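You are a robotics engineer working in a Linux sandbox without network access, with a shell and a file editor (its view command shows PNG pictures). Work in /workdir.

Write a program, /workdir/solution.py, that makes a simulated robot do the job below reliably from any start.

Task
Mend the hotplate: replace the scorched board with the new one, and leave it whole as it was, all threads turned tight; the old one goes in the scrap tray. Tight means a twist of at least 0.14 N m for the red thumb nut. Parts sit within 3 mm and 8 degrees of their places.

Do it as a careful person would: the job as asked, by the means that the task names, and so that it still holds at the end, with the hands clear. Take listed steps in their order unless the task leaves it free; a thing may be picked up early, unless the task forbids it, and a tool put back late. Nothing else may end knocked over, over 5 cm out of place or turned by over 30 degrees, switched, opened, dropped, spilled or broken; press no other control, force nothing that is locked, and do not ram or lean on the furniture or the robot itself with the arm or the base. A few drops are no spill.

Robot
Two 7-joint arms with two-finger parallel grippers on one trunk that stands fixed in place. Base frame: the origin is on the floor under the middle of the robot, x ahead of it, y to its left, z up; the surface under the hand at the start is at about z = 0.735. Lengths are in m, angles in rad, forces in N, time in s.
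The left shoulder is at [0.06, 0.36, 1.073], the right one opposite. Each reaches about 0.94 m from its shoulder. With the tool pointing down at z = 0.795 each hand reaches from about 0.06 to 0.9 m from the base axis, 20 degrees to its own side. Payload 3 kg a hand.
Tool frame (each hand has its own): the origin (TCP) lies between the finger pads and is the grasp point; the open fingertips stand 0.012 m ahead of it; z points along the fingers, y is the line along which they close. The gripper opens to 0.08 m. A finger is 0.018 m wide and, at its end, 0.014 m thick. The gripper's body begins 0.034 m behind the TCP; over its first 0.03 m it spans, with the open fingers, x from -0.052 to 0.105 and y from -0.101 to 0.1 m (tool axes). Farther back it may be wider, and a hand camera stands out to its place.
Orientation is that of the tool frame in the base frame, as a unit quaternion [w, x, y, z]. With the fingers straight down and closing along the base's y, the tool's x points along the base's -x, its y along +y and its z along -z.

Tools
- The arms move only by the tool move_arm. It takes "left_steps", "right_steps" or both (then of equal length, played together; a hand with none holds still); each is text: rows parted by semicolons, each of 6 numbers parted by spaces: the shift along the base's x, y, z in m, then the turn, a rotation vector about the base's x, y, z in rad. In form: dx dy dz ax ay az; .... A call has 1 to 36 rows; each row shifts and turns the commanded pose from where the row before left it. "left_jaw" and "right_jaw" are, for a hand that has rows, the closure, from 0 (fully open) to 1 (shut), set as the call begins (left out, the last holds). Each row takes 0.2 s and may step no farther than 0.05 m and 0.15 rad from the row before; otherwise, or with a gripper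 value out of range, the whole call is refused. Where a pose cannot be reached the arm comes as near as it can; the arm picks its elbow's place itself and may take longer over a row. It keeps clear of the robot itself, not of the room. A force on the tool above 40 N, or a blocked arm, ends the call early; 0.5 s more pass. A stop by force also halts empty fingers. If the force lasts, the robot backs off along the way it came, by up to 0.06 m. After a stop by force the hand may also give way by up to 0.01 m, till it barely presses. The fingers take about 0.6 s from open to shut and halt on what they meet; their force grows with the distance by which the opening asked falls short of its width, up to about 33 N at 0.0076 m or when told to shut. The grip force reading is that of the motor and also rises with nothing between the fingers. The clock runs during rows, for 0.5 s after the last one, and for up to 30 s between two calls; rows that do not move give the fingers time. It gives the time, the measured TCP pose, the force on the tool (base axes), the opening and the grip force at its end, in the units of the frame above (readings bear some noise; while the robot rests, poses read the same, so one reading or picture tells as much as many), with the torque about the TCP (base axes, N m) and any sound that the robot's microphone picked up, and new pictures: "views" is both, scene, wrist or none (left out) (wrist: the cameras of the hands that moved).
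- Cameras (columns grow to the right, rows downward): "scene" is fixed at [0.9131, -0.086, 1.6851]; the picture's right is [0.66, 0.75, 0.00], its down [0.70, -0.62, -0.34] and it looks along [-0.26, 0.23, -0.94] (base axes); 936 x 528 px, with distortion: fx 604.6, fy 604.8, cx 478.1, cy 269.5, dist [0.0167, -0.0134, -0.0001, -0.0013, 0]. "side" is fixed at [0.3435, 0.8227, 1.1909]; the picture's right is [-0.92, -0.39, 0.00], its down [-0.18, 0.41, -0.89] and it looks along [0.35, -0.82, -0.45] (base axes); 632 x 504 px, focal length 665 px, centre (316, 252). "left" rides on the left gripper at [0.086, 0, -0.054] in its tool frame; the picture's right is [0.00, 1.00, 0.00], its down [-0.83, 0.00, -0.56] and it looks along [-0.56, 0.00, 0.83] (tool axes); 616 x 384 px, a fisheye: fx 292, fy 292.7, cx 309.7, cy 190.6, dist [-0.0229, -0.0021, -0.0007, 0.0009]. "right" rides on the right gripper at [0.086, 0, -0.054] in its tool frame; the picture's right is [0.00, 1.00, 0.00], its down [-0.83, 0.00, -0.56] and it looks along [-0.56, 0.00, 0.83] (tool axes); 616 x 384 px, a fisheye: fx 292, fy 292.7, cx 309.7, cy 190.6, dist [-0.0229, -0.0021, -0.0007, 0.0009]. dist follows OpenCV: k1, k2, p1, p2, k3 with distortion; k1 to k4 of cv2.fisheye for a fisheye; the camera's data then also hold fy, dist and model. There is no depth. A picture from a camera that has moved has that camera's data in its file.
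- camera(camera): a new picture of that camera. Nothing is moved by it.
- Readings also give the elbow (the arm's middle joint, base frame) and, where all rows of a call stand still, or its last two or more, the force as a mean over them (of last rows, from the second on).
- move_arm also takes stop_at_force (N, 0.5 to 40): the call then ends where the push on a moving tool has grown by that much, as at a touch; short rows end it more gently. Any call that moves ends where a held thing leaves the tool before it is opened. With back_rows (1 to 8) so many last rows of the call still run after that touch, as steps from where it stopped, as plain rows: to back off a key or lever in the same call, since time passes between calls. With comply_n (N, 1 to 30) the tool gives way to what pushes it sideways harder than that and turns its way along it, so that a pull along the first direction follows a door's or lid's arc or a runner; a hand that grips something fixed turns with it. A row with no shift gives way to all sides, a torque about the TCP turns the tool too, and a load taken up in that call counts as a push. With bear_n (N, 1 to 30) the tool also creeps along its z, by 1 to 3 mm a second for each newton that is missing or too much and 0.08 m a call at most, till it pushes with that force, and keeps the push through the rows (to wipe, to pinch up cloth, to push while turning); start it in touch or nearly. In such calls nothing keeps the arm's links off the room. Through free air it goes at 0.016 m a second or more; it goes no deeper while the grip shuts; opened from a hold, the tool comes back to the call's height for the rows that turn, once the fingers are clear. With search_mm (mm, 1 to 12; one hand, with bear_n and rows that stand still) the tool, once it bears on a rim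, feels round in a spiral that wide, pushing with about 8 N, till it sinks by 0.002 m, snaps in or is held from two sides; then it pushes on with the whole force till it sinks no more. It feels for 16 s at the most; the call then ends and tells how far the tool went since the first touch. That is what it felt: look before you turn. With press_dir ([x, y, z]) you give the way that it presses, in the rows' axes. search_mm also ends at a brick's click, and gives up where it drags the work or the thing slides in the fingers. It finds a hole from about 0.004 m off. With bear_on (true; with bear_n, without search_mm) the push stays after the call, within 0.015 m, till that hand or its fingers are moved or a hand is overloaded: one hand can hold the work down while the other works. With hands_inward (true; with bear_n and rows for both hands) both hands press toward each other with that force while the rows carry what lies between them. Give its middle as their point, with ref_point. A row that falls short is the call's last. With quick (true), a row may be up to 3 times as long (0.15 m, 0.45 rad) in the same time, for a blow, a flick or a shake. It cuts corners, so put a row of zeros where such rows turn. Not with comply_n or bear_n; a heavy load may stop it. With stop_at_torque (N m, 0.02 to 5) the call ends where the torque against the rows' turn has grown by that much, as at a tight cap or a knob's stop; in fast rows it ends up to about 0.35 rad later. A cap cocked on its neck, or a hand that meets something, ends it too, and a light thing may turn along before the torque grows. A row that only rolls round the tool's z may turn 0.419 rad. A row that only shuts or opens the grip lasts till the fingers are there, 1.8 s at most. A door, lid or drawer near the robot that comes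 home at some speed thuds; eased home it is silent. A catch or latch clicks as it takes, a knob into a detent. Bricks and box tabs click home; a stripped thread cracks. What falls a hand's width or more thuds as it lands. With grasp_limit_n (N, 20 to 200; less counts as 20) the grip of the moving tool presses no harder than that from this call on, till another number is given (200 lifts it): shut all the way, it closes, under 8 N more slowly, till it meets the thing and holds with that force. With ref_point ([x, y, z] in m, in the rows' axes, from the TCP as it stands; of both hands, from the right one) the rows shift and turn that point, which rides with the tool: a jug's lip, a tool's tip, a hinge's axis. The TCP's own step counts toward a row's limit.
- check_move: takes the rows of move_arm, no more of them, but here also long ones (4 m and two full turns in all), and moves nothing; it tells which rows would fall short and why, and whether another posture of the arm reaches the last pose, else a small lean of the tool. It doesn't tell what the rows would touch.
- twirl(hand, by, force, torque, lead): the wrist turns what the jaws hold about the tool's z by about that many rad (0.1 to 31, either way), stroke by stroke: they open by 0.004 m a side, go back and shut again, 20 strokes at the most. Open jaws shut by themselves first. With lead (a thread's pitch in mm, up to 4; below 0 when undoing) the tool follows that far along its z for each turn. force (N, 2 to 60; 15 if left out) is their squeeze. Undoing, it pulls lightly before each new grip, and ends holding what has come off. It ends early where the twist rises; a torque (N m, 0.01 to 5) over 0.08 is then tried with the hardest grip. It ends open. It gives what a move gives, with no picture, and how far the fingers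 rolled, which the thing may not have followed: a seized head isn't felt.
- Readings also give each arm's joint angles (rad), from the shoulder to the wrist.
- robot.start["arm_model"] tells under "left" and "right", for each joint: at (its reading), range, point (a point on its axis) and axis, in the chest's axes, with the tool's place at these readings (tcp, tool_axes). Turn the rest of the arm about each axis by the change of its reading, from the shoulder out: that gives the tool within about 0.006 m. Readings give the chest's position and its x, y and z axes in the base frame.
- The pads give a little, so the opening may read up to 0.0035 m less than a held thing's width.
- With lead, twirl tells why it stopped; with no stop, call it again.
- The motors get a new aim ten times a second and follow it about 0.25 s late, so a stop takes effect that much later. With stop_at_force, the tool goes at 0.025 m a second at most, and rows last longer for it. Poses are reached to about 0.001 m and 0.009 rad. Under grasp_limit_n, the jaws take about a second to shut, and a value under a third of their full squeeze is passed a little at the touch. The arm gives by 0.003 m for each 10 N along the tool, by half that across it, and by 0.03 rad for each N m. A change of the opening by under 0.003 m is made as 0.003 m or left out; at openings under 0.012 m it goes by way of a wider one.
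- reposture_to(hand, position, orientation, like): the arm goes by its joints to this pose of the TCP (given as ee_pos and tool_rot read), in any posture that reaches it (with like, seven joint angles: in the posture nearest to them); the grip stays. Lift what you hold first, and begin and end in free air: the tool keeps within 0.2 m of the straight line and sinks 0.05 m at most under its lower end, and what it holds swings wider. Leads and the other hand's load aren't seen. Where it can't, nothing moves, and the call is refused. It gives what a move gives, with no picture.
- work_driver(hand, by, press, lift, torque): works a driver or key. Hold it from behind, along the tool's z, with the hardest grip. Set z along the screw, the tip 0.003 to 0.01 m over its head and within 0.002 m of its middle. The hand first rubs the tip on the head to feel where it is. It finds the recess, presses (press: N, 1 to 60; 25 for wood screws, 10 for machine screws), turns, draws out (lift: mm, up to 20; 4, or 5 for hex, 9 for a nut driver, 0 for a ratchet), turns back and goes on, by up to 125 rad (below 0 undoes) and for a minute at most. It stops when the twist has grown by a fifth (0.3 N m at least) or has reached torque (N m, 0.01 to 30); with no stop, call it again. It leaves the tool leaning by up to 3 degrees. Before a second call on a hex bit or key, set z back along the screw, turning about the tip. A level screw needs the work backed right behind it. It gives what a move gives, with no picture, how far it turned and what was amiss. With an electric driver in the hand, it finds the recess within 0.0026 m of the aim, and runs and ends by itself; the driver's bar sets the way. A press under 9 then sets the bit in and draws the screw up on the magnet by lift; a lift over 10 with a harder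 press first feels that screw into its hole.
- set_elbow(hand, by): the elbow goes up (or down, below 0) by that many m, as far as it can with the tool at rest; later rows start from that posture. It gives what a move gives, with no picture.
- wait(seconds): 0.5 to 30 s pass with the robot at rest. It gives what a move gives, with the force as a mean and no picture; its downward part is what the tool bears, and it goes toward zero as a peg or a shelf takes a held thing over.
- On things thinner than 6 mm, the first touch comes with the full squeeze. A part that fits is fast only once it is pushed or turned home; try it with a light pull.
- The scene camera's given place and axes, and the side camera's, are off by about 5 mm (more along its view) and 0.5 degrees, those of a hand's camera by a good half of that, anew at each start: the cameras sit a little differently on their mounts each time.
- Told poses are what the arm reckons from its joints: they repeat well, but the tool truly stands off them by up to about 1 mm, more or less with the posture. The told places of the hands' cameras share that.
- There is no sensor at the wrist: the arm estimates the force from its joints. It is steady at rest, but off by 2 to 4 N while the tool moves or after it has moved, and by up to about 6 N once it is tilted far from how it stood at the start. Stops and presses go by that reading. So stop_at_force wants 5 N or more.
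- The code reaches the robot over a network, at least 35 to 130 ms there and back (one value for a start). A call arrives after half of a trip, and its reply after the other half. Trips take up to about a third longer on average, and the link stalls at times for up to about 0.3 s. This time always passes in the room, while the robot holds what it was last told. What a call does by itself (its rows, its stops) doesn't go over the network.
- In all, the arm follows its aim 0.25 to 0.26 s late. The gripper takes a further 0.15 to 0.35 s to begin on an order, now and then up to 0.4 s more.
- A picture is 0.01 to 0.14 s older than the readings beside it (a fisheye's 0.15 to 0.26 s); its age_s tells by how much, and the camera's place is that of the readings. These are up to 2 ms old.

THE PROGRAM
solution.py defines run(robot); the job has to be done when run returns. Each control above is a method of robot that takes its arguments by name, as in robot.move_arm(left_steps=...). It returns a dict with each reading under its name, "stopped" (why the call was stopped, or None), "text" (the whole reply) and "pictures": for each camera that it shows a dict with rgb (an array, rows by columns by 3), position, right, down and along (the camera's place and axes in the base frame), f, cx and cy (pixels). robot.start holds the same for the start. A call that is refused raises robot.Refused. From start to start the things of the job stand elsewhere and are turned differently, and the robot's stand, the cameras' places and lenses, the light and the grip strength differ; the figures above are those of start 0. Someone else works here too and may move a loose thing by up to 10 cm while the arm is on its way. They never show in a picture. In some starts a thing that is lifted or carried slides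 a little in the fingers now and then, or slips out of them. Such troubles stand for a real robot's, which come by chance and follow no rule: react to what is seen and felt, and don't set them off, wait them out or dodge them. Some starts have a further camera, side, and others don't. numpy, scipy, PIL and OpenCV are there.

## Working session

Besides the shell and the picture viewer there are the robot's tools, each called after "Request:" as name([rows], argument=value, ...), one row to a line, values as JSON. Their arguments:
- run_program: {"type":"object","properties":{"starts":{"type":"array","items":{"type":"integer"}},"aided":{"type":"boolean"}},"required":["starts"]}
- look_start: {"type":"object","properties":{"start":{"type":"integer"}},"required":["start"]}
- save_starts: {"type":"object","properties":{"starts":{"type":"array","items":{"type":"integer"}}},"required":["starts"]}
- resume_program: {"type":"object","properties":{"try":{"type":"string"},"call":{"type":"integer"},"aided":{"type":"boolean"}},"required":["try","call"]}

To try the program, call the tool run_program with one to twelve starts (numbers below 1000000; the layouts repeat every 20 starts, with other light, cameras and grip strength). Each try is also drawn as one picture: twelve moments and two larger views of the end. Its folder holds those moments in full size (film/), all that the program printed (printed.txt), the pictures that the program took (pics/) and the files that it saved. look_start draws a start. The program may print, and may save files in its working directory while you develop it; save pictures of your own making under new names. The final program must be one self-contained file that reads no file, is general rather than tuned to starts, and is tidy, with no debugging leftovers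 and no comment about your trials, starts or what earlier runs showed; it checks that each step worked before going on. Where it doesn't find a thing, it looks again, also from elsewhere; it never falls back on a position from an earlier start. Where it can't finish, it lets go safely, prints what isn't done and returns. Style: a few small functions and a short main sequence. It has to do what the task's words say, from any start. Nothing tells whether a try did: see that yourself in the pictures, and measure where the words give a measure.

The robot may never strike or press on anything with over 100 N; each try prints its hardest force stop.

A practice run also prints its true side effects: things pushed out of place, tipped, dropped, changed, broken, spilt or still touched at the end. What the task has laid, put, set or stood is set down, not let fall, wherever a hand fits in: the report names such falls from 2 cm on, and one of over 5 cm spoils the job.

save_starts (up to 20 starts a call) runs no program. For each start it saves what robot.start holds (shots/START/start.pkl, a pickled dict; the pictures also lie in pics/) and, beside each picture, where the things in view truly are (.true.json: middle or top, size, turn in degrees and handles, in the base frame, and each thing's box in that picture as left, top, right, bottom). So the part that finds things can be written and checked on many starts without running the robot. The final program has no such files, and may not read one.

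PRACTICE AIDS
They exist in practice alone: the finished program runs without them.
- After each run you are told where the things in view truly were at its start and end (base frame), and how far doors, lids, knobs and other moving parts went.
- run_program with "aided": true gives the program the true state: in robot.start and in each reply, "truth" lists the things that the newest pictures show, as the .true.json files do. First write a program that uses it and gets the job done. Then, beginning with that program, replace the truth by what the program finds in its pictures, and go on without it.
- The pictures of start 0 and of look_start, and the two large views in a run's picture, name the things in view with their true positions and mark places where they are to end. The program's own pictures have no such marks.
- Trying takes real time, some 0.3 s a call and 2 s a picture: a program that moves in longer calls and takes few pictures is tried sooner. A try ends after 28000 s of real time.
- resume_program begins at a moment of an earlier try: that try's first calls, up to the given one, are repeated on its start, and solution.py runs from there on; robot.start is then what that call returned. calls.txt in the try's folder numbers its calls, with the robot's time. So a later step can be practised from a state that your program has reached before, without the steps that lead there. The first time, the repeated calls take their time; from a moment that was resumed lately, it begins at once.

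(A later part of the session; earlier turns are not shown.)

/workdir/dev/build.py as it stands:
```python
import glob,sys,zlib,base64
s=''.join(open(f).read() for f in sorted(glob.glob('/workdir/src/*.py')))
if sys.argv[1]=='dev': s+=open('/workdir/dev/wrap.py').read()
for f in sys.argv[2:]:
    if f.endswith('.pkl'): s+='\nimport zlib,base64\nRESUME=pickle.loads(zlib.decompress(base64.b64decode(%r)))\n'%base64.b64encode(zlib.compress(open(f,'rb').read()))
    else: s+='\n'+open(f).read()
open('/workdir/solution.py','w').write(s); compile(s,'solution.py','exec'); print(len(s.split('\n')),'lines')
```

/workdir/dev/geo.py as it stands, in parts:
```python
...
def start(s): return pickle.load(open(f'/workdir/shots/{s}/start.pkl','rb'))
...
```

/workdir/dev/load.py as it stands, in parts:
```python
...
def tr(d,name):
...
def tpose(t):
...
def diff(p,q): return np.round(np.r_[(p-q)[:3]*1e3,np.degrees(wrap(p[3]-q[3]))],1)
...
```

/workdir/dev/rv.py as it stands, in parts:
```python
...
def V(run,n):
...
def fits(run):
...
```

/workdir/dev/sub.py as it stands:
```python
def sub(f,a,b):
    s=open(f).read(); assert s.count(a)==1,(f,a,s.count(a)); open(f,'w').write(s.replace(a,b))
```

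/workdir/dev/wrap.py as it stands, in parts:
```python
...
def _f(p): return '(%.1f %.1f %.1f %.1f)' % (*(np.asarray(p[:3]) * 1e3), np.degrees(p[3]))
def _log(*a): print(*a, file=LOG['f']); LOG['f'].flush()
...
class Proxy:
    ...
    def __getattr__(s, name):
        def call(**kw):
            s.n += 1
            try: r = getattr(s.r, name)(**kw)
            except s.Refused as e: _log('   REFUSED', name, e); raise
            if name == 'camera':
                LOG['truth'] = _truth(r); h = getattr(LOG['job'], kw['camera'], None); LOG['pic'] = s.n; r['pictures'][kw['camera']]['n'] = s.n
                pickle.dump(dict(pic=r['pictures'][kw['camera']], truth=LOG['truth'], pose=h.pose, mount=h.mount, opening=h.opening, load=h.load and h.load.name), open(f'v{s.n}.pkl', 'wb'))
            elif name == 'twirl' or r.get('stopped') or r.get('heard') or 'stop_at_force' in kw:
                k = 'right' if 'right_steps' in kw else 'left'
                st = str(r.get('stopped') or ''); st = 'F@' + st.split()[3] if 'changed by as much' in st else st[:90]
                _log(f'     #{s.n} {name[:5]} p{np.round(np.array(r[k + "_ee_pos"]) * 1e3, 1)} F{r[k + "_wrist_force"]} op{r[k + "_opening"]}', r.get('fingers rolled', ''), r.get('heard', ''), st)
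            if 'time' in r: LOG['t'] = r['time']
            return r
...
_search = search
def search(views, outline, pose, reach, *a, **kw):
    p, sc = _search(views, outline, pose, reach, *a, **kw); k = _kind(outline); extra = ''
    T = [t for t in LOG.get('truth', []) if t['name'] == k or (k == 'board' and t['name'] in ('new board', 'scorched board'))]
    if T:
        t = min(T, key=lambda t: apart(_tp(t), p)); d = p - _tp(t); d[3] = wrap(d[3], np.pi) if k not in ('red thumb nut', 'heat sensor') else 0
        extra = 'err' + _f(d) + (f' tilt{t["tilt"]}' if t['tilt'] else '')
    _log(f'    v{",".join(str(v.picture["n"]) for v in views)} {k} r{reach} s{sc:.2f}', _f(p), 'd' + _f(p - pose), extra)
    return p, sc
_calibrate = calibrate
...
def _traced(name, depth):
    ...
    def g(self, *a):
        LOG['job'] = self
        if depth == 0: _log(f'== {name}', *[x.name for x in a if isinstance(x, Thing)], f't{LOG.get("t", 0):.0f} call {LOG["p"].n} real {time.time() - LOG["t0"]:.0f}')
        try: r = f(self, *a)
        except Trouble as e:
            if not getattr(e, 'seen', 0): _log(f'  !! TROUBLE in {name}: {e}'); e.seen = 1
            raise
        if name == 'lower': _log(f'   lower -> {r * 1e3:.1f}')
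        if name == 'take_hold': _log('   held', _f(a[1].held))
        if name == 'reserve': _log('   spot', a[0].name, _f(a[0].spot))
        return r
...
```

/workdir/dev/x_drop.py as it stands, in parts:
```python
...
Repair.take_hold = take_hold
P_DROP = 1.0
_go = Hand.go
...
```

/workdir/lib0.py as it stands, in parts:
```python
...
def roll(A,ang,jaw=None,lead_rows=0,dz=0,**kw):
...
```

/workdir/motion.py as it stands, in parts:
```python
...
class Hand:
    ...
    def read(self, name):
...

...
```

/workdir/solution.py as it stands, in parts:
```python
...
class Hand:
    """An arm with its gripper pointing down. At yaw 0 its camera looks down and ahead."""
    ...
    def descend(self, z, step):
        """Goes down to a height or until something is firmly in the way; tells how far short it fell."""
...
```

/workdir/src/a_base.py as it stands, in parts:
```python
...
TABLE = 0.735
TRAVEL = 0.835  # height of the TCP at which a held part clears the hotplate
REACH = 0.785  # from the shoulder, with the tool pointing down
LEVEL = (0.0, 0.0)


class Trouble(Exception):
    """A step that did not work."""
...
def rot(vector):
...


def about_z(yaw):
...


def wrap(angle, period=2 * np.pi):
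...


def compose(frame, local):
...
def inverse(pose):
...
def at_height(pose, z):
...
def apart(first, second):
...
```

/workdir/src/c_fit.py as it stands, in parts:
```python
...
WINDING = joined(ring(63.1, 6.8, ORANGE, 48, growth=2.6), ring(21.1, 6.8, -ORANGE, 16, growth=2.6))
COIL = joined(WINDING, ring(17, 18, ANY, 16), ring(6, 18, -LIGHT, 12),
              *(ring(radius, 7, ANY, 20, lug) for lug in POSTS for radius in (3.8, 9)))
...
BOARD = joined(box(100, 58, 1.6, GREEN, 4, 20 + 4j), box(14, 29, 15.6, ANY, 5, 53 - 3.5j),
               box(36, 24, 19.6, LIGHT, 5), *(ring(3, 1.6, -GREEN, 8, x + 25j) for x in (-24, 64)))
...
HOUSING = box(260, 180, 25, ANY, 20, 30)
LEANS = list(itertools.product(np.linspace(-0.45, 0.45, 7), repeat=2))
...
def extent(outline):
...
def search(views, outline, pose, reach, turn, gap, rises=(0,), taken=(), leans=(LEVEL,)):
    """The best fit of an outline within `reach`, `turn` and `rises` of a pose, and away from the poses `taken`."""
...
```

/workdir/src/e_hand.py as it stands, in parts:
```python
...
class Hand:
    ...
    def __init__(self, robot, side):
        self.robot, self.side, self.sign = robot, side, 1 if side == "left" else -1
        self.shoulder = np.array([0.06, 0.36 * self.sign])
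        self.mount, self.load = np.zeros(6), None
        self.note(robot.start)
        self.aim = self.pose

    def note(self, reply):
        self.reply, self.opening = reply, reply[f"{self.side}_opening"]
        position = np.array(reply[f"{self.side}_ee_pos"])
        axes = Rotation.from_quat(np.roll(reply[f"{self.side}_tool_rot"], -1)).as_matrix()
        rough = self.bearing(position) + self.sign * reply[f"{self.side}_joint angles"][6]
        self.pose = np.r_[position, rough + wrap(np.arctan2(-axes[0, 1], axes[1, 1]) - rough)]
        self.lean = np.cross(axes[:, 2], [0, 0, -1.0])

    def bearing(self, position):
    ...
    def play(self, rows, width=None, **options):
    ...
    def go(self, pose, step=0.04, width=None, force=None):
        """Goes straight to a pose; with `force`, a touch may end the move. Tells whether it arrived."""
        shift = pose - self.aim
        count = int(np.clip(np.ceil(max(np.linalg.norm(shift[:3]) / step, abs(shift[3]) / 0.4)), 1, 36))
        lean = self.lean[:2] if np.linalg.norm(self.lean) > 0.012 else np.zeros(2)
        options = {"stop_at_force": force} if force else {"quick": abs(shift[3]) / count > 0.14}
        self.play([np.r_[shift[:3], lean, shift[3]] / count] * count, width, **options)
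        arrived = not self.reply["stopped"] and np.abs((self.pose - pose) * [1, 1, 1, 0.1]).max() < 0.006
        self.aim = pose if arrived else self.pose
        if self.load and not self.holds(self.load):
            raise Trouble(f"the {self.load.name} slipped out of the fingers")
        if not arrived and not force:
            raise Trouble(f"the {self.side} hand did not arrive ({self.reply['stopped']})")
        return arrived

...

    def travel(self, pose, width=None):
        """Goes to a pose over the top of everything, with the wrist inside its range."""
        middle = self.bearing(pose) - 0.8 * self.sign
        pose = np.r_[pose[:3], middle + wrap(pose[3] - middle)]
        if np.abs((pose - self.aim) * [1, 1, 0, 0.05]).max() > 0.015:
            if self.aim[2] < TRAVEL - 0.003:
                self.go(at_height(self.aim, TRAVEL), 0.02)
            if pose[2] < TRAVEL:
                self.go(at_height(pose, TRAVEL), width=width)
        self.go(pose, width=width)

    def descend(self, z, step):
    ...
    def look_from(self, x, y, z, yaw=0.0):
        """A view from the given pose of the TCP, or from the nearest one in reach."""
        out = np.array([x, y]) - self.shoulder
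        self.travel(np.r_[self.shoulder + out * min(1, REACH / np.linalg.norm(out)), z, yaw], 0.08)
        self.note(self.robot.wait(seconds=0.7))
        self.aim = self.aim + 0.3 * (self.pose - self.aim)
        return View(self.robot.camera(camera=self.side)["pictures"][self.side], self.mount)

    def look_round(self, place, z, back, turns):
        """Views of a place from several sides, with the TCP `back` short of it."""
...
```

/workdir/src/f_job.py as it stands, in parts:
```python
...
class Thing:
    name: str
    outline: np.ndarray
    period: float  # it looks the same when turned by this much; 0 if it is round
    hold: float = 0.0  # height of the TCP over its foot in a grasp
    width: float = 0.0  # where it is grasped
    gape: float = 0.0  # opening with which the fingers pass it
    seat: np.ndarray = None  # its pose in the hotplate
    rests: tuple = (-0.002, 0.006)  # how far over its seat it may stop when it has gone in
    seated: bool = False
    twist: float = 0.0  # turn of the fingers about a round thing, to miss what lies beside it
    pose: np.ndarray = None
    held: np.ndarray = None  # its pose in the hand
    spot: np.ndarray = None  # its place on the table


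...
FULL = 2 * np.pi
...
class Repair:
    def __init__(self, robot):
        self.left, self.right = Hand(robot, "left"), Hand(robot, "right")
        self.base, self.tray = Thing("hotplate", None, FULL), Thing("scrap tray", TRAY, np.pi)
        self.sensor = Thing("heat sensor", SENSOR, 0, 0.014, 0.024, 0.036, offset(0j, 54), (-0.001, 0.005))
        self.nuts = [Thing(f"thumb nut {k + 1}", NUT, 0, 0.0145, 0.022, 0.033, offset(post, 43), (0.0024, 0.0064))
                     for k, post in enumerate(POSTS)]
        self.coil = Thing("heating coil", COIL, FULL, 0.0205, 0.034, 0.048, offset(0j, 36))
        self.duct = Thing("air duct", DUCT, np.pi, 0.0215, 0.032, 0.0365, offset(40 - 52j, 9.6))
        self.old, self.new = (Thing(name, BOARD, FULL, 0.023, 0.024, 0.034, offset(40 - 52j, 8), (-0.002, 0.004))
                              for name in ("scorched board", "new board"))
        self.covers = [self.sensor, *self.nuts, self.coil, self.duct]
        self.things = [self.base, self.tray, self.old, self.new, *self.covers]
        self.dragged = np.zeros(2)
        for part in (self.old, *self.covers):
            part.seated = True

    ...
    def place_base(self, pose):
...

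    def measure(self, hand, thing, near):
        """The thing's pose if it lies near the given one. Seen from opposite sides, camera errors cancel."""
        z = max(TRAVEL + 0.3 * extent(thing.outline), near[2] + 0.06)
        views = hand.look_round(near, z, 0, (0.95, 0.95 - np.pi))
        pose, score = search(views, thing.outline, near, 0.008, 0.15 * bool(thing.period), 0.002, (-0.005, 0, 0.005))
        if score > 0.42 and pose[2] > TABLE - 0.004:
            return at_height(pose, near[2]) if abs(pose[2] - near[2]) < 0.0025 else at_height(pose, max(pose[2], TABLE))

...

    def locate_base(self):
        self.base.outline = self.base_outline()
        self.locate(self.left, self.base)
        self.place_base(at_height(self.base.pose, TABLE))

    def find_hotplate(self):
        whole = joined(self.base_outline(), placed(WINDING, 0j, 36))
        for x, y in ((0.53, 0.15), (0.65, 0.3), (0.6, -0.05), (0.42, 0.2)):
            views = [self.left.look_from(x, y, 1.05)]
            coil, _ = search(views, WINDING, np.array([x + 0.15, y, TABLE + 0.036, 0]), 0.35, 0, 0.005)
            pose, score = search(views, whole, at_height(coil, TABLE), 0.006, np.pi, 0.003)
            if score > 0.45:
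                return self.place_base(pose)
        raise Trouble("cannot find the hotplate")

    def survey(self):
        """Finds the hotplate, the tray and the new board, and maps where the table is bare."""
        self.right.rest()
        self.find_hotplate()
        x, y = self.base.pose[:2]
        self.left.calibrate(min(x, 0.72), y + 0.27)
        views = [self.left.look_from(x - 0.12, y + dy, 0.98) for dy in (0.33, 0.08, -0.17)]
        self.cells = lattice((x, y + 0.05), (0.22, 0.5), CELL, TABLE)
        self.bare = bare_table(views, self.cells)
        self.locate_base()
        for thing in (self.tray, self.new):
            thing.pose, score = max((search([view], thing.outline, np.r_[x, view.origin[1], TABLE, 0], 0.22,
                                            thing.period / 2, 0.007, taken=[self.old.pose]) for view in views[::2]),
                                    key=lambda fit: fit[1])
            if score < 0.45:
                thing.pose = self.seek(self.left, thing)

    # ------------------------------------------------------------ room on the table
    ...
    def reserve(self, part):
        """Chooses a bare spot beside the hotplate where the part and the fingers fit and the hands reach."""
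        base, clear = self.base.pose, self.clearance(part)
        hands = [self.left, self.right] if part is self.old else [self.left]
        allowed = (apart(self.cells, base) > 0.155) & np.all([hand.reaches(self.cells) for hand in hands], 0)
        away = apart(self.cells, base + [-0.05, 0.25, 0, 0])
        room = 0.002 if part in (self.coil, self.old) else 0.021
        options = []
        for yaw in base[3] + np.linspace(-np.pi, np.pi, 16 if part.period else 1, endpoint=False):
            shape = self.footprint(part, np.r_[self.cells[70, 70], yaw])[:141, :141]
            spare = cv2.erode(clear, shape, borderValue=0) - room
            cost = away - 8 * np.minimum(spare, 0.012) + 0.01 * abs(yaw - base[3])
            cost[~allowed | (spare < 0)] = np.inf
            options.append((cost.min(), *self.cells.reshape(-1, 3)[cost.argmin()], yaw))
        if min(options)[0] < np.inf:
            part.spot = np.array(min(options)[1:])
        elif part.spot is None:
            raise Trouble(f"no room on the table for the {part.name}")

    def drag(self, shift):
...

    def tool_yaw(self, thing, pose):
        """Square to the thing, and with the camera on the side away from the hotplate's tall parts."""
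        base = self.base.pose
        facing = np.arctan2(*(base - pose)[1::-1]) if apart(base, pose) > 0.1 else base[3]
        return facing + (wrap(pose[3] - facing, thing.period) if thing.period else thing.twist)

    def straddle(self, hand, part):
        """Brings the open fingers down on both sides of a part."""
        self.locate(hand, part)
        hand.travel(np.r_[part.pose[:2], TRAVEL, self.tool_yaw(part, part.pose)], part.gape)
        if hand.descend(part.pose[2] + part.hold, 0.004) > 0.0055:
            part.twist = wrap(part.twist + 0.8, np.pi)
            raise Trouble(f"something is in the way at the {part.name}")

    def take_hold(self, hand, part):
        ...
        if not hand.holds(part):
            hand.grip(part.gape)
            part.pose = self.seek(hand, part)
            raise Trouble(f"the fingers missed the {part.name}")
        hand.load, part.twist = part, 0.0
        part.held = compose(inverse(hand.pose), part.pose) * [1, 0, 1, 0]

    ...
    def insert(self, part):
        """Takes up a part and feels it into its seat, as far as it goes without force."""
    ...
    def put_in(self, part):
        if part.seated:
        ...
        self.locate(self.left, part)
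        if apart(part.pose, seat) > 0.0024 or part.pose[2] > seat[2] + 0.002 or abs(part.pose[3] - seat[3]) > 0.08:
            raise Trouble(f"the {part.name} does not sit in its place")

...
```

```bash
cd /workdir && cat > /tmp/e1.py <<'EOF'
import sys; sys.path.insert(0,'dev')
from sub import sub
H='src/e_hand.py'
sub(H,'''        self.mount, self.load = np.zeros(6), None
''','''        self.mount, self.load, self.aimed_tilt = np.zeros(6), None, np.zeros(3)
''')
sub(H,'''        self.reply, self.opening = reply, reply[f"{self.side}_opening"]
        position = np.array(reply[f"{self.side}_ee_pos"])
        axes = Rotation.from_quat(np.roll(reply[f"{self.side}_tool_rot"], -1)).as_matrix()
        rough = self.bearing(position) + self.sign * reply[f"{self.side}_joint angles"][6]
        self.pose = np.r_[position, rough + wrap(np.arctan2(-axes[0, 1], axes[1, 1]) - rough)]
        self.lean = np.cross(axes[:, 2], [0, 0, -1.0])
''','''        self.reply, self.opening, self.joints = reply, reply[f"{self.side}_opening"], reply[f"{self.side}_joint angles"]
        position = np.array(reply[f"{self.side}_ee_pos"])
        axes = Rotation.from_quat(np.roll(reply[f"{self.side}_tool_rot"], -1)).as_matrix()
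        self.tilt = np.cross(axes[:, 2], UP)
        across = rot(-self.tilt) @ axes[:, 1]
        rough = self.bearing(position) + self.sign * self.joints[6]
        self.pose = np.r_[position, rough + wrap(np.arctan2(-across[0], across[1]) - rough)]
''')
sub(H,'''        count = int(np.clip(np.ceil(max(np.linalg.norm(shift[:3]) / step, abs(shift[3]) / 0.4)), 1, 36))
        lean = self.lean[:2] if np.linalg.norm(self.lean) > 0.012 else np.zeros(2)
        options = {"stop_at_force": force} if force else {"quick": abs(shift[3]) / count > 0.14}
        self.play([np.r_[shift[:3], lean, shift[3]] / count] * count, width, **options)
''','''        tilt = self.tilt if np.linalg.norm(self.tilt - self.aimed_tilt) > 0.012 else self.aimed_tilt
        turn = np.hypot(shift[3], 3 * np.linalg.norm(tilt - self.aimed_tilt))
        count = int(np.clip(np.ceil(max(np.linalg.norm(shift[:3]) / step, turn / (0.14 if force else 0.4))), 1, 36))
        path = (Rotation.from_rotvec(np.linspace(tilt, self.aimed_tilt, count + 1))
                * Rotation.from_rotvec(np.linspace(0 * UP, shift[3] * UP, count + 1)))
        rows = np.c_[np.tile(shift[:3] / count, (count, 1)), (path[1:] * path[:-1].inv()).as_rotvec()]
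        self.play(rows, width, **({"stop_at_force": force} if force else {"quick": bool(turn / count > 0.14)}))
''')
sub(H,'''    def travel(self, pose, width=None):
        """Goes to a pose over the top of everything, with the wrist inside its range."""
        middle = self.bearing(pose) - 0.8 * self.sign
        pose = np.r_[pose[:3], middle + wrap(pose[3] - middle)]
        if np.abs((pose - self.aim) * [1, 1, 0, 0.05]).max() > 0.015:
            if self.aim[2] < TRAVEL - 0.003:
                self.go(at_height(self.aim, TRAVEL), 0.02)
            if pose[2] < TRAVEL:
                self.go(at_height(pose, TRAVEL), width=width)
        self.go(pose, width=width)
''','''    def travel(self, pose, width=None, lean=LEVEL):
        """Goes to a pose over the top of everything, with the wrist inside its range."""
        middle = self.bearing(pose) - 0.8 * self.sign
        pose = np.r_[pose[:3], middle + wrap(pose[3] - middle)]
        far = np.abs((pose - self.aim) * [1, 1, 0, 0.05]).max() > 0.015
        if far and self.aim[2] < TRAVEL - 0.003:
            self.go(at_height(self.aim, TRAVEL), 0.02)
        self.aimed_tilt = np.cross(UP, [*lean, 0])
        if far and pose[2] < TRAVEL:
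            self.go(at_height(pose, TRAVEL), width=width)
        self.go(pose, width=width)

    def straighten(self):
        """Brings the elbow back over the arm when it has wandered to one side."""
        if abs(self.joints[2]) > 1.1:
            self.travel(np.r_[self.shoulder + 0.5 * (self.aim[:2] - self.shoulder) / apart(self.aim, self.shoulder),
                              1.0, self.bearing(self.aim)])
            down = Rotation.from_matrix(about_z(self.aim[3]) @ np.diag([-1.0, 1.0, -1.0]))
            self.note(self.robot.reposture_to(
                hand=self.side, position=self.aim[:3].tolist(), orientation=np.roll(down.as_quat(), 1).tolist(),
                like=[-self.sign * float(self.aim[3]), 0.3, 0, 1.9, 0, 1, 0]))
            self.aim = self.pose
''')
sub(H,'''        out = np.array([x, y]) - self.shoulder
        self.travel(np.r_[self.shoulder + out * min(1, REACH / np.linalg.norm(out)), z, yaw], 0.08)
''','''        self.straighten()
        out, reach = np.array([x, y]) - self.shoulder, REACH - max(z - TRAVEL, 0) / 6
        self.travel(np.r_[self.shoulder + out * min(1, reach / np.linalg.norm(out)), z, yaw], 0.08)
''')
sub('src/a_base.py','''LEVEL = (0.0, 0.0)
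''','''UP = np.array([0.0, 0.0, 1.0])
LEVEL = (0.0, 0.0)  # a lean: by how much a thing's top is tipped toward x and y
''')
EOF
python3 /tmp/e1.py; cat runs/021_start61/log.txt | grep -B3 -A2 FIX | cut -c1-200
```

```text
  at   (504.0 260.0 840.4 -56.6) r0.46 rel-0.8 [-0.3  0.2  0.5  2.5 -0.3  0.4 -0.6] 1.3659 t 74.8
  look (503.3 260.4 850.8 41.8) r0.45 rel1.0 [-0.   0.2  0.2  2.6 -0.1  0.4  1. ] 1.372 t 77.2
  look (503.7 260.3 850.5 -138.5) r0.45 rel-2.2 [-0.5  0.2  0.7  2.5 -0.3  0.4 -2. ] 1.369 t 79.4
FIX    (504.0 260.8 980.4 -12.7) r0.45 rel-0.0 [ 0.2 -0.1  0.   2.5 -0.   0.8 -0. ] 1.398 t 84.9
  look (599.7 116.3 849.8 30.3) r0.59 rel1.0 [ 0.4  0.5  0.   2.1 -0.   0.6  1. ] 1.3201 t 86.7
  look (599.9 116.2 849.6 -150.1) r0.59 rel-2.2 [-0.2  0.6  0.6  2.  -0.5  0.7 -1.9] 1.307 t 89.0
--
  at   (799.8 499.6 839.7 -117.6) r0.75 rel-2.2 [-0.2  0.9  0.1  1.2 -0.1  1.  -2.2] 1.1959 t 153.6
  look (800.6 500.2 850.0 65.5) r0.75 rel1.0 [ 0.1  1.  -0.5  1.2  0.4  1.   0.8] 1.1889 t 155.9
  look (800.4 499.3 849.2 -115.3) r0.75 rel-2.2 [-0.2  0.9  0.1  1.3 -0.1  1.  -2.2] 1.2019 t 158.1
FIX    (800.1 500.2 980.0 10.6) r0.75 rel-0.0 [-0.2  0.8 -0.   1.2  0.   1.2 -0. ] 1.247 t 163.2
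  look (597.5 -192.6 851.0 8.9) r0.77 rel1.0 [ 0.7  1.   0.1  1.1 -0.1  1.   1. ] 1.178 t 167.7
  look (596.4 -193.6 851.4 -172.1) r0.77 rel-2.2 [ 0.5  1.1  0.6  1.1 -0.6  1.1 -2. ] 1.161 t 169.8
FIX    (597.2 -193.7 980.3 -45.6) r0.77 rel0.0 [ 0.8  0.8  0.   1.  -0.   1.3  0. ] 1.2202 t 174.8
  look (596.7 -194.1 849.8 8.1) r0.77 rel0.9 [ 0.9  1.  -0.1  1.1  0.1  1.   0.9] 1.1769 t 176.3
  look (597.5 -193.9 850.0 -172.0) r0.77 rel-2.2 [ 0.6  1.   0.4  1.1 -0.4  1.1 -2. ] 1.1681 t 178.5
```

```bash
cd /workdir && cat > /tmp/e2.py <<'EOF'
import sys; sys.path.insert(0,'dev')
from sub import sub
H='src/e_hand.py'
sub(H,'''            self.travel(np.r_[self.shoulder + 0.5 * (self.aim[:2] - self.shoulder) / apart(self.aim, self.shoulder),
                              1.0, self.bearing(self.aim)])
            down = Rotation.from_matrix(about_z(self.aim[3]) @ np.diag([-1.0, 1.0, -1.0]))
            self.note(self.robot.reposture_to(
                hand=self.side, position=self.aim[:3].tolist(), orientation=np.roll(down.as_quat(), 1).tolist(),
                like=[-self.sign * float(self.aim[3]), 0.3, 0, 1.9, 0, 1, 0]))
            self.aim = self.pose
''','''            self.play([[0, 0, (1.0 - self.pose[2]) / 6, 0, 0, 0]] * 6)
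            yaw = float(self.bearing(self.pose))
            self.note(self.robot.reposture_to(
                hand=self.side, position=[*(self.shoulder + 0.55 * np.array([np.cos(yaw), np.sin(yaw)])).tolist(), 1.0],
                orientation=[0, -float(np.sin(yaw / 2)), float(np.cos(yaw / 2)), 0],
                like=[-self.sign * yaw, 0.3, 0, 1.9, 0, 1, 0]))
            self.aim = self.pose
''')
W='dev/wrap.py'
sub(W,'''    p, sc = _search(views, outline, pose, reach, *a, **kw); k''','''    fit = _search(views, outline, pose, reach, *a, **kw); sc, p, lean = fit; k''')
sub(W,''''d' + _f(p - pose), extra)
    return p, sc''',''''d' + _f(p - pose), extra, f'lean{np.round(lean, 2)}' if lean.any() else '')
    return fit''')
sub(W,'''            elif name == 'twirl' or r.get('stopped')''','''            elif name == 'reposture_to': _log('     reposture', np.round(r[kw['hand'] + '_joint angles'], 1), r.get('stopped'))
            elif name == 'twirl' or r.get('stopped')''')
sub(W,'''_log(f'  !! TROUBLE in {name}: {e}'); e.seen = 1''','''_log(f'  !! TROUBLE in {name}: {e}', *([np.round(self.left.joints, 1), _f(self.left.pose)] if 'arrive' in str(e) else [])); e.seen = 1''')
EOF
python3 /tmp/e2.py; python3 -c "
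import numpy as np
from scipy.spatial.transform import Rotation as R
y=0.4; print(np.roll(R.from_matrix(R.from_rotvec([0,0,y]).as_matrix()@np.diag([-1.,1,-1])).as_quat(),1), [0,-np.sin(y/2),np.cos(y/2),0])"
for s in 60 62 68 70 71; do echo "--- $s"; grep -A7 "DROP heating coil" runs/019_start$s/log.txt | head -9 | cut -c1-170; done; for s in 63; do grep -A7 "DROP new board" runs/019_start$s/log.txt | head -9 | cut -c1-170; done;  grep -A7 "DROP scorched" runs/019_start65/log.txt | head -9 | cut -c1-170
```

```text
[ 0.         -0.19866933  0.98006658  0.        ] [0, np.float64(-0.19866933079506122), np.float64(0.9800665778412416), 0]
--- 60
  DROP heating coil travel at (-125.2 36.9 99.1 -0.0) -> (-155.3 45.5 0.0 0.8) tilt12
  !! TROUBLE in lower: dropped
    v438,441,444 heating coil r0.12 s0.53 (762.0 343.2 748.1 19.2) d(-2.7 -49.0 13.1 95.2) err(-0.0 0.1 13.1 -85.8) tilt12
    v447,450 heating coil r0.008 s0.41 (762.5 341.9 747.7 20.3) d(0.5 -1.2 -0.4 1.1) err(0.5 -1.2 12.7 -84.7) tilt12
    v453,456,459 heating coil r0.12 s0.42 (809.1 471.3 728.3 51.4) d(44.3 79.1 -6.7 127.4) err(47.1 128.2 -6.7 -53.6) tilt12
    v462,465 heating coil r0.008 s0.28 (808.9 472.3 729.7 48.8) d(-0.2 1.0 -5.3 -2.6) err(46.8 129.2 -5.3 -56.2) tilt12
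  !! TROUBLE in let_go: the left hand did not arrive (None)
== park heating coil t1176 call 472 real 1985
--- 62
  DROP heating coil travel at (-253.3 57.1 99.7 17.4) -> (-264.9 60.4 -6.0 18.7) tilt10
  !! TROUBLE in lower: dropped
    v369,372,375 heating coil r0.12 s0.48 (712.9 467.4 743.6 -151.0) d(-11.4 -64.3 8.6 -81.2) err(-0.8 -1.2 14.6 -83.0) tilt10
    v378,381 heating coil r0.008 s0.42 (713.5 467.6 747.7 -146.6) d(0.6 0.2 4.1 4.4) err(-0.2 -1.0 18.7 -78.6) tilt10
    v384,387,390 heating coil r0.12 s0.35 (633.1 436.3 736.8 72.2) d(-91.3 -95.5 1.8 142.0) err(-80.6 -32.4 7.8 -39.8) tilt10
    v393,396 heating coil r0.008 s0.27 (635.1 434.8 737.0 70.2) d(2.0 -1.4 2.0 -2.1) err(-78.6 -33.8 8.0 -41.8) tilt10
  !! TROUBLE in let_go: the left hand did not arrive (None)
== park heating coil t1045 call 403 real 1821
--- 68
  DROP heating coil travel at (-48.5 -8.2 99.3 -3.3) -> (-92.2 -14.9 -1.0 -5.8) tilt16
  !! TROUBLE in lower: dropped
    v403,406,409 heating coil r0.12 s0.48 (575.5 279.4 768.4 -95.7) d(6.9 -34.0 33.4 -3.2) err(-0.5 0.9 34.4 -0.7) tilt16
    v412,415 heating coil r0.008 s0.36 (575.6 278.8 770.4 -95.3) d(0.1 -0.6 2.0 0.4) err(-0.4 0.3 36.4 -0.3) tilt16
    v418,421,424 heating coil r0.12 s0.35 (519.0 347.8 730.9 -97.0) d(-49.6 34.4 -4.1 -4.5) err(-57.0 69.3 -3.1 -2.0) tilt16
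    v427,430 heating coil r0.008 s0.31 (529.2 349.8 741.4 -92.9) d(10.2 2.0 6.4 4.1) err(-46.8 71.3 7.4 2.1) tilt16
    v433,436,439 heating coil r0.24 s0.46 (787.5 513.1 727.7 13.7) d(218.9 199.8 -7.3 106.2) err(211.5 234.6 -6.3 -71.3) tilt16
    v442,445 heating coil r0.008 s0.26 (785.0 510.7 744.6 9.7) d(-2.4 -2.4 9.6 -4.0) err(209.0 232.3 10.6 -75.3) tilt16
--- 70
  DROP heating coil travel at (-206.7 -5.8 99.0 -14.0) -> (-273.0 -0.3 -4.0 -3.6) tilt9
  !! TROUBLE in lower: dropped
    v404,407,410 heating coil r0.12 s0.56 (513.3 461.2 742.9 68.3) d(7.9 -11.0 7.9 164.5) err(-0.9 0.8 11.9 -25.7) tilt9
    v413,416 heating coil r0.008 s0.42 (512.8 461.3 745.1 68.1) d(-0.5 0.0 2.1 -0.2) err(-1.4 0.8 14.1 -25.9) tilt9
    v419,422,425 heating coil r0.12 s0.37 (454.8 412.3 739.0 -85.9) d(-50.6 -59.9 4.0 10.2) err(-59.4 -48.2 8.0 0.1) tilt9
    v428,431 heating coil r0.008 s0.29 (465.8 410.6 736.9 -93.6) d(11.0 -1.7 1.9 -7.7) err(-48.4 -49.9 5.9 -7.6) tilt9
    v434,437,440 heating coil r0.24 s0.47 (668.7 437.8 727.8 -249.9) d(163.4 -34.4 -7.2 -153.7) err(154.5 -22.7 -3.2 16.1) tilt9
    v443,446 heating coil r0.008 s0.28 (668.7 435.7 731.1 -248.4) d(-0.1 -2.1 -3.9 1.5) err(154.5 -24.8 0.1 17.6) tilt9
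--- 71
  DROP heating coil travel at (-60.6 -32.7 100.8 -3.4) -> (-142.0 -68.1 -7.0 10.7) tilt27
  !! TROUBLE in lower: dropped
    v740,743,746 heating coil r0.12 s0.43 (528.4 401.6 761.5 6.6) d(7.0 9.9 26.5 109.7) err(0.6 -0.9 33.5 -84.4) tilt27
    v749,752 heating coil r0.008 s0.33 (527.0 400.8 764.0 4.4) d(-1.3 -0.8 2.4 -2.2) err(-0.8 -1.7 36.0 -86.6) tilt27
    v755,758,761 heating coil r0.12 s0.37 (403.3 482.9 733.1 38.0) d(-118.1 91.1 -1.9 141.1) err(-124.5 80.4 5.1 -53.0) tilt27
    v764,767 heating coil r0.008 s0.34 (404.2 482.1 731.9 38.0) d(0.9 -0.8 -3.1 -0.0) err(-123.6 79.6 3.9 -53.0) tilt27
    v770,773,776 heating coil r0.24 s0.41 (305.8 488.7 740.9 -106.9) d(-215.6 97.0 5.9 -3.8) err(-222.0 86.2 12.9 -17.9) tilt27
    v779,782 heating coil r0.008 s0.32 (297.5 496.7 748.8 -109.2) d(-8.3 8.0 8.0 -2.3) err(-230.3 94.2 20.8 -20.2) tilt27
  DROP new board travel at (-83.8 -5.5 99.0 -47.4) -> (-47.6 -23.8 7.0 -39.1) tilt7
  !! TROUBLE in lower: dropped
    v611,614,617 board r0.12 s0.56 (617.8 121.3 750.2 -121.0) d(3.8 38.3 15.2 7.7) err(-0.1 -0.9 8.2 0.0) tilt7
    v620,623 board r0.008 s0.55 (618.8 122.2 751.4 -121.6) d(1.0 0.9 1.2 -0.7) err(0.9 -0.0 9.4 -0.6) tilt7
== put_in new board t1404 call 623 real 2387
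    v626,629 hotplate r0.008 s0.73 (647.9 78.5 735.3 -81.9) d(-0.2 0.0 0.3 -0.0) err(0.1 -0.3 0.3 0.1)
    v632,635 board r0.008 s0.54 (619.1 122.3 751.9 -121.8) d(0.3 0.1 1.7 -0.2) err(1.2 0.1 9.9 -0.8) tilt7
     #637 move_ p[619.1 122.3 772.8] F[0.3, -0.3, 0.2] op0.0338   
  DROP scorched board travel at (196.7 -63.9 100.5 -4.1) -> (260.0 -59.4 4.0 -6.6) tilt14
  !! TROUBLE in lower: dropped
    v529,532,535 board r0.12 s0.41 (626.4 -69.9 754.7 -95.9) d(11.1 10.9 19.7 -5.6) err(-0.7 4.0 15.7 -2.9) tilt12
    v538,541 board r0.008 s0.31 (628.0 -73.5 756.4 -88.7) d(1.6 -3.7 1.7 7.3) err(0.9 0.3 17.4 4.3) tilt12
    v544,547,550 board r0.12 s0.22 (732.8 2.1 735.2 -158.7) d(117.5 82.9 0.2 -68.4) err(105.7 75.9 -3.8 -65.7) tilt12
    v553,556 board r0.008 s0.15 (737.9 7.0 733.2 -171.5) d(5.1 4.9 -1.8 -12.8) err(110.9 80.8 -5.8 -78.5) tilt12
  !! TROUBLE in let_go: the left hand did not arrive (None)
== scrap t1302 call 563 real 2346
```

```bash
cd /workdir && cat > /tmp/t1.py <<'EOF'
exec(open('/workdir/dev/rv.py').read())
from multiprocessing import Pool
C=[(60,438,447,COIL,'heating coil'),(62,369,378,COIL,'heating coil'),(68,403,412,COIL,'heating coil'),(70,404,413,COIL,'heating coil'),(71,740,749,COIL,'heating coil'),(63,611,620,BOARD,'new board'),(65,529,538,BOARD,'scorched board')]
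def one(c):
    s,a,b,o,name=c; run=f'019_start{s}'
    vs=[V(run,a+3*i)[0] for i in range(3)]; ms=[V(run,b+3*i) for i in range(2)]; t=tr(ms[0][1],name)[0]; tp=tpose(t); ms=[m[0] for m in ms]
    f=[x for x in fits(run) if x['n']==a] 
    last=np.r_[tp[:2]+[.03,.02],TABLE,tp[3]+.2]
    gap=min(0.0015+extent(o)/20,0.005); t0=time.time()
    turn=np.pi/3 if o is COIL else np.pi
    g=search(vs,o,last,.12,turn,gap,np.arange(0,.055+gap,2.5*gap)); t1=time.time()
    h=search(vs,o,np.r_[g.pose[:3],last[3] if o is COIL else g.pose[3]],gap,np.pi/3,gap,(-gap,gap),leans=LEANS); t2=time.time()
    m=search(ms,o,h.pose,.008,.15,.002,(-.005,0,.005),leans=[h.lean]); t3=time.time()
    return f"{s} {name} tilt{t['tilt']} | level {g.score:.2f} {diff(g.pose,tp)} | lean {h.score:.2f} {diff(h.pose,tp)} {np.round(h.lean,2)} | meas {m.score:.2f} {diff(m.pose,tp)} {np.round(m.lean,2)} {np.degrees(np.hypot(*m.lean)):.0f}deg  t {t1-t0:.1f} {t2-t1:.1f} {t3-t2:.1f}"
with Pool(7) as p: print(*p.map(one,C),sep='\n')
EOF
python3 /tmp/t1.py; nproc
```

```text
60 heating coil tilt12 | level 0.53 [ 0.1  0.1 13.2 94.1] | lean 0.55 [-0.1  0.4 13.9 95.8] [-0.04  0.19] | meas 0.47 [-0.4  0.3 13.  93.1] [-0.04  0.17] 10deg  t 63.6 41.5 13.7
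62 heating coil tilt10 | level 0.48 [ 0.   0.5 15.8 34.6] | lean 0.55 [ 0.8  1.5 16.4 27.6] [0.1  0.18] | meas 0.48 [ 0.7  0.9 17.2 38.1] [0.07 0.14] 9deg  t 63.6 36.8 16.9
68 heating coil tilt16 | level 0.43 [  0.1  -0.3  27.8 -33.9] | lean 0.64 [ 0.7 -1.4 25.2  0.4] [ 0.01 -0.26] | meas 0.60 [ 0.2 -2.1 25.9  0.3] [-0.   -0.27] 16deg  t 63.9 43.3 10.6
70 heating coil tilt9 | level 0.55 [ -1.    0.8  13.3 147.7] | lean 0.59 [ -2.1   0.8  13.7 150.6] [-0.11 -0.01] | meas 0.50 [ -2.3   1.   14.2 157.6] [-0.12  0.01] 7deg  t 64.4 40.5 13.0
71 heating coil tilt27 | level 0.43 [ 0.3 -0.3 33.5 94.4] | lean 0.59 [ -0.5   2.4  34.  105.3] [0.08 0.46] | meas 0.49 [ -0.2   2.5  35.3 114.4] [0.1  0.44] 26deg  t 63.9 34.2 20.1
63 new board tilt7 | level 0.57 [-0.1 -0.9  8.1  0.1] | lean 0.68 [-0.8 -2.   8.6  0. ] [-0.07 -0.09] | meas 0.65 [-0.5 -1.5  8.5 -0.4] [-0.08 -0.08] 7deg  t 57.3 29.6 16.2
65 scorched board tilt12 | level 0.41 [-0.7  3.9 15.8 -2.9] | lean 0.63 [-0.8 -1.6 15.1 -0.1] [-0.01 -0.22] | meas 0.63 [-0.5 -2.9 15.   0.3] [-0.01 -0.21] 12deg  t 57.0 27.5 13.0
2
```

```bash
cd /workdir && cat > /tmp/t2.py <<'EOF'
exec(open('/workdir/dev/rv.py').read())
from multiprocessing import Pool
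C=[(60,447,[-.04,.19],13.9),(62,378,[.1,.18],16.4),(68,412,[0,-.26],25),(70,413,[-.11,0],13.7),(71,749,[.08,.46],34)]
C=[(f'019_start{s}',n,l,z) for s,n,l,z in C]
for r in sorted(glob.glob('/workdir/runs/018_*')):
    r=r.split('/')[-1]
    for l in open(f'/workdir/runs/{r}/log.txt'):
        m=re.match(r'\s+v(\d+),(\d+) heating coil r0.008 s([\d.]+) \(\S+ \S+ (\S+)',l)
        if m and float(m[4])<740 and float(m[3])>.45: C.append((r,int(m[1]),[0,0],0)); break
def one(c):
    run,b,lean,z=c
    ms=[V(run,b+3*i) for i in range(2)]; t=tr(ms[0][1],'heating coil')[0]; tp=tpose(t); ms=[m[0] for m in ms]
    m=search(ms,COIL,tp+[.001,.002,z/1000,.5],.008,np.pi/3,.002,(-.005,0,.005),leans=[lean])
    return f"{run} tilt{t['tilt']} | meas {m.score:.2f} {diff(m.pose,tp)} {np.round(m.lean,2)} {np.degrees(np.hypot(*m.lean)):.0f}deg"
with Pool(2) as p: print(*p.map(one,C),sep='\n')
EOF
time python3 /tmp/t2.py
```

```text
019_start60 tilt12 | meas 0.58 [ 0.4  0.  13.8  0.4] [-0.05  0.21] 12deg
019_start62 tilt10 | meas 0.56 [ 0.4  1.2 17.1 -0.7] [0.05 0.15] 9deg
019_start68 tilt16 | meas 0.60 [ 0.2 -2.1 25.9  0.3] [-0.   -0.27] 16deg
019_start70 tilt9 | meas 0.56 [-1.6  1.2 14.2  0.1] [-0.16  0.02] 9deg
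019_start71 tilt27 | meas 0.58 [ 0.6  2.1 36.  -1.3] [0.1  0.44] 26deg
018_start41 tilt0 | meas 0.65 [-0.3  0.4 -0.4 -0.3] [0. 0.] 0deg
018_start42 tilt0 | meas 0.63 [ 0.1 -0.7 -0.2 -0. ] [0. 0.] 0deg
018_start43 tilt0 | meas 0.62 [-0.  -0.6 -0.4 -0.5] [0. 0.] 0deg
018_start44 tilt0 | meas 0.64 [-0.1  0.9 -0.2  0.5] [0. 0.] 0deg
018_start45 tilt0 | meas 0.60 [-0.1 -0.6 -0.4 -0.7] [0. 0.] 0deg
018_start46 tilt0 | meas 0.63 [0.2 0.6 0.  0. ] [0. 0.] 0deg
018_start52 tilt0 | meas 0.63 [-0.6  2.  -0.6  0.8] [0. 0.] 0deg
018_start53 tilt0 | meas 0.64 [ 0.4 -0.  -0.2 -0.3] [0. 0.] 0deg
018_start56 tilt0 | meas 0.64 [ 0.6 -0.6 -0.3 -0.2] [0. 0.] 0deg
018_start57 tilt0 | meas 0.63 [ 0.1  0.4 -0.3 -0.7] [0. 0.] 0deg
018_start58 tilt0 | meas 0.64 [ 1.8  0.  -0.3 -0.1] [0. 0.] 0deg
018_start59 tilt0 | meas 0.62 [ 0.3  0.4 -0.3  0.1] [0. 0.] 0deg
real	0m26.512s
user	0m38.291s
sys	0m13.878s
```

```bash
cd /workdir && cat > /tmp/e3.py <<'EOF'
import sys; sys.path.insert(0,'dev')
from sub import sub
J='src/f_job.py'
s=open(J).read()
a=s.index('    def measure(self'); b=s.index('    def locate_base')
s=s[:a]+'''    def measure(self, hand, thing, near, lean):
        """Notes the thing's pose if it lies near the given one. Seen from opposite sides, camera errors cancel."""
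        size = extent(thing.outline)
        views = hand.look_round(near, max(TRAVEL + 0.3 * size, near[2] + 0.06), 0, (0.95, 0.95 - np.pi))
        turn = thing.period / 2 if thing is self.coil else min(thing.period, 0.15)
        score, pose, lean = search(views, thing.outline, near, 0.008, turn, 0.002, (-0.005, 0, 0.005), leans=[lean])
        if score < (0.42 if size > 0.05 else 0.52) or pose[2] < TABLE - 0.004:
            return False
        z = near[2] if abs(pose[2] - near[2]) < 0.0025 else max(pose[2], TABLE)
        thing.pose = np.r_[pose[:2], z, thing.pose[3] + wrap(pose[3] - thing.pose[3], thing.period or FULL)]
        thing.lean = tuple(lean) if np.hypot(*lean) > 0.06 else LEVEL
        return True

    def seek(self, hand, thing):
        """Looks round for a thing that is not where it was: on top of things, on the table, farther off."""
        size = extent(thing.outline)
        taken = [other.pose for other in self.things if other is not thing and other.pose is not None
                 and (other.outline is thing.outline or other.period == thing.period == 0)]
        gap = min(0.0015 + size / 20, 0.005)
        for reach, top in ((0.12, 0.055), (0.12, 0), (0.24, 0)):
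            views = hand.look_round(thing.pose, 0.88 + reach, reach - 0.06, (1.4, -0.7, -2.8))
            _, guess, lean = search(views, thing.outline, at_height(thing.pose, TABLE), reach, thing.period / 2, gap,
                                    np.arange(0, top + gap, 2.5 * gap), taken)
            if guess[2] < TABLE + 0.004:
                guess[2] = TABLE
            elif thing.period and thing.hold:
                _, guess, lean = search(views, thing.outline, guess, gap, 0.15, gap, (-gap, gap), leans=LEANS)
            if self.measure(hand, thing, guess, lean):
                return
            taken.append(guess)
        raise Trouble(f"cannot find the {thing.name}")

    def locate(self, hand, thing):
        if not self.measure(hand, thing, thing.pose, thing.lean):
            self.seek(hand, thing)

'''+s[b:]
open(J,'w').write(s)
sub(J,'''    pose: np.ndarray = None
''','''    pose: np.ndarray = None
    lean: tuple = LEVEL
''')
sub(J,'''            coil, _ = search(views, WINDING, np.array([x + 0.15, y, TABLE + 0.036, 0]), 0.35, 0, 0.005)
            pose, score = search(views, whole, at_height(coil, TABLE), 0.006, np.pi, 0.003)
            if score > 0.45:
                return self.place_base(pose)
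''','''            coil = search(views, WINDING, np.array([x + 0.15, y, TABLE + 0.036, 0]), 0.35, 0, 0.005)
            fit = search(views, whole, at_height(coil.pose, TABLE), 0.006, np.pi, 0.003)
            if fit.score > 0.45:
                return self.place_base(fit.pose)
''')
sub(J,'''            thing.pose, score = max((search([view], thing.outline, np.r_[x, view.origin[1], TABLE, 0], 0.22,
                                            thing.period / 2, 0.007, taken=[self.old.pose]) for view in views[::2]),
                                    key=lambda fit: fit[1])
            if score < 0.45:
                thing.pose = self.seek(self.left, thing)
''','''            fits = [search([view], thing.outline, np.r_[x, view.origin[1], TABLE, 0], 0.22, thing.period / 2, 0.007,
                           taken=[self.old.pose]) for view in views[::2]]
            score, thing.pose, _ = max(fits, key=lambda fit: fit.score)
            if score < 0.45:
                self.seek(self.left, thing)
''')
sub(J,'''Thing("heating coil", COIL, FULL,''','''Thing("heating coil", COIL, FULL / 3,''')
sub(J,'''        for yaw in base[3] + np.linspace(-np.pi, np.pi, 16 if part.period else 1, endpoint=False):
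''','''        for yaw in base[3] + np.arange(-0.5, 0.5, 1 / 16 if part.period else 1) * part.period:
''')
sub(J,'''            part.spot = np.array(min(options)[1:])
''','''            part.spot = np.array(min(options)[1:])
            facing = self.facing(part.spot)
            part.spot[3] = facing + wrap(part.spot[3] - facing, part.period or FULL)
''')
a='''    def tool_yaw(self, thing, pose):
        """Square to the thing, and with the camera on the side away from the hotplate's tall parts."""
        base = self.base.pose
        facing = np.arctan2(*(base - pose)[1::-1]) if apart(base, pose) > 0.1 else base[3]
        return facing + (wrap(pose[3] - facing, thing.period) if thing.period else thing.twist)
'''
sub(J,a,'''    def facing(self, pose):
        """The tool's yaw with the camera away from the hotplate's tall parts; beside its wall, square to that."""
        base = self.base.pose
        local = compose(inverse(base), pose)
        wall = HOUSING[apart(HOUSING, local).argmin()]
        if local[2] < 0.02 and apart(wall, local) < 0.033:
            return base[3] + np.arctan2(-wall[3], -wall[2])
        return np.arctan2(*(base - pose)[1::-1]) if apart(base, pose) > 0.1 else base[3]

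    def tool_yaw(self, thing, pose):
        return pose[3] if thing.period else self.facing(pose) + thing.twist
''')
sub(J,'''TRAVEL, self.tool_yaw(part, part.pose)], part.gape)''','''TRAVEL, self.tool_yaw(part, part.pose)], part.gape, part.lean)''')
sub(J,'''            part.pose = self.seek(hand, part)
            raise Trouble(f"the fingers missed''','''            self.seek(hand, part)
            raise Trouble(f"the fingers missed''')
sub(J,'''        hand.load, part.twist = part, 0.0
''','''        hand.load, part.twist, part.lean = part, 0.0, LEVEL
''')
sub(J,'''                part.pose = self.seek(hand, part)
            elif part and part.seated''','''                self.seek(hand, part)
            elif part and part.seated''')
sub(J,'''        if apart(part.pose, seat) > 0.0024 or part.pose[2] > seat[2] + 0.002 or abs(part.pose[3] - seat[3]) > 0.08:
''','''        off = np.abs(part.pose - seat)
        if apart(part.pose, seat) > 0.0024 or part.pose[2] > seat[2] + 0.002 or off[3] > 0.08 or part.lean != LEVEL:
''')
EOF
python3 /tmp/e3.py; grep -n "def reserve" -A26 src/f_job.py
```

```text
147:    def reserve(self, part):
148-        """Chooses a bare spot beside the hotplate where the part and the fingers fit and the hands reach."""
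149-        base, clear = self.base.pose, self.clearance(part)
150-        hands = [self.left, self.right] if part is self.old else [self.left]
151-        allowed = (apart(self.cells, base) > 0.155) & np.all([hand.reaches(self.cells) for hand in hands], 0)
152-        away = apart(self.cells, base + [-0.05, 0.25, 0, 0])
153-        room = 0.002 if part in (self.coil, self.old) else 0.021
154-        options = []
155-        for yaw in base[3] + np.arange(-0.5, 0.5, 1 / 16 if part.period else 1) * part.period:
156-            shape = self.footprint(part, np.r_[self.cells[70, 70], yaw])[:141, :141]
157-            spare = cv2.erode(clear, shape, borderValue=0) - room
158-            cost = away - 8 * np.minimum(spare, 0.012) + 0.01 * abs(yaw - base[3])
159-            cost[~allowed | (spare < 0)] = np.inf
160-            options.append((cost.min(), *self.cells.reshape(-1, 3)[cost.argmin()], yaw))
161-        if min(options)[0] < np.inf:
162-            part.spot = np.array(min(options)[1:])
163-            facing = self.facing(part.spot)
164-            part.spot[3] = facing + wrap(part.spot[3] - facing, part.period or FULL)
165-        elif part.spot is None:
166-            raise Trouble(f"no room on the table for the {part.name}")
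167-
168-    def drag(self, shift):
169-        """Slides the whole hotplate along the table by the coil's hub."""
170-        hand = self.left
171-        self.grasp(hand, self.coil)
172-        start = hand.pose
173-        hand.rise(0.002, 0.001)
```

```bash
cd /workdir && sed -i 's/^P_DROP = 1.0/P_DROP = 0.45/' dev/x_drop.py && python3 dev/build.py dev dev/x_drop.py && (python3 -m pyflakes solution.py 2>/dev/null | head; true) && cat > /tmp/t3.py <<'EOF'
exec(open('/workdir/dev/load.py').read())
import pickle
class R:
    Refused=KeyError
    def __init__(s): s.start=pickle.load(open(glob.glob('/workdir/shots/*/start.pkl')[0],'rb')); s.P=np.array(s.start['left_ee_pos']); s.R=Rotation.from_quat(np.roll(s.start['left_tool_rot'],-1))
    def move_arm(s,left_steps,**k):
        rows=np.array([r.split() for r in left_steps.split(';')],float)
        lim=0.45 if k.get('quick') else 0.15
        assert np.linalg.norm(rows[:,3:],axis=1).max()<=lim,(rows,k)
        for r in rows: s.P=s.P+r[:3]; s.R=Rotation.from_rotvec(r[3:])*s.R
        d=dict(s.start); d['left_ee_pos']=list(s.P); d['left_tool_rot']=list(np.roll(s.R.as_quat(),1)); d['stopped']=None
        y=s.R.as_matrix()[:,1]; j=list(d['left_joint angles']); j[6]=s.q7; d['left_joint angles']=j
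        print(len(rows),k,np.round(s.R.as_matrix()[:,2],3)); return d
r=R(); h=Hand(r,'left')
for yaw,lean in ((-2.5,(.1,.44)),(0.5,LEVEL),(0.5,(-.2,0)),(0.5,LEVEL)):
    r.q7=yaw; h.travel(np.array([.6,.3,.835,yaw]),lean=lean); print(h.pose,h.tilt); h.descend(.80,.004); print(h.pose)
EOF
python3 /tmp/t3.py
```

```text
916 lines
8 {'quick': True} [-0.097 -0.425 -0.9  ]
[ 0.6         0.3         0.835      -2.49994295] [-0.42522124  0.09664227  0.        ]
9 {'stop_at_force': 7} [-0.1   -0.438 -0.893]
[ 0.6         0.3         0.799999   -2.49993099]
2 {'quick': False} [-0.1   -0.438 -0.893]
9 {'quick': True} [ 0.006  0.016 -1.   ]
[0.6        0.3        0.834999   0.50000138] [ 0.01562045 -0.00597073  0.        ]
9 {'stop_at_force': 7} [ 0. -0. -1.]
[0.6        0.3        0.799998   0.50000142]
2 {'quick': True} [ 0.199 -0.    -0.98 ]
[0.6        0.3        0.834998   0.50000077] [-0.00000084 -0.19866934  0.        ]
9 {'stop_at_force': 7} [ 0.199 -0.    -0.98 ]
[0.6        0.3        0.799997   0.50000077]
2 {'quick': True} [ 0.001 -0.    -1.   ]
[0.6        0.3        0.834997   0.50000122] [-0.00000084 -0.00133001  0.        ]
9 {'stop_at_force': 7} [ 0.001 -0.    -1.   ]
[0.6        0.3        0.799996   0.50000122]
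```

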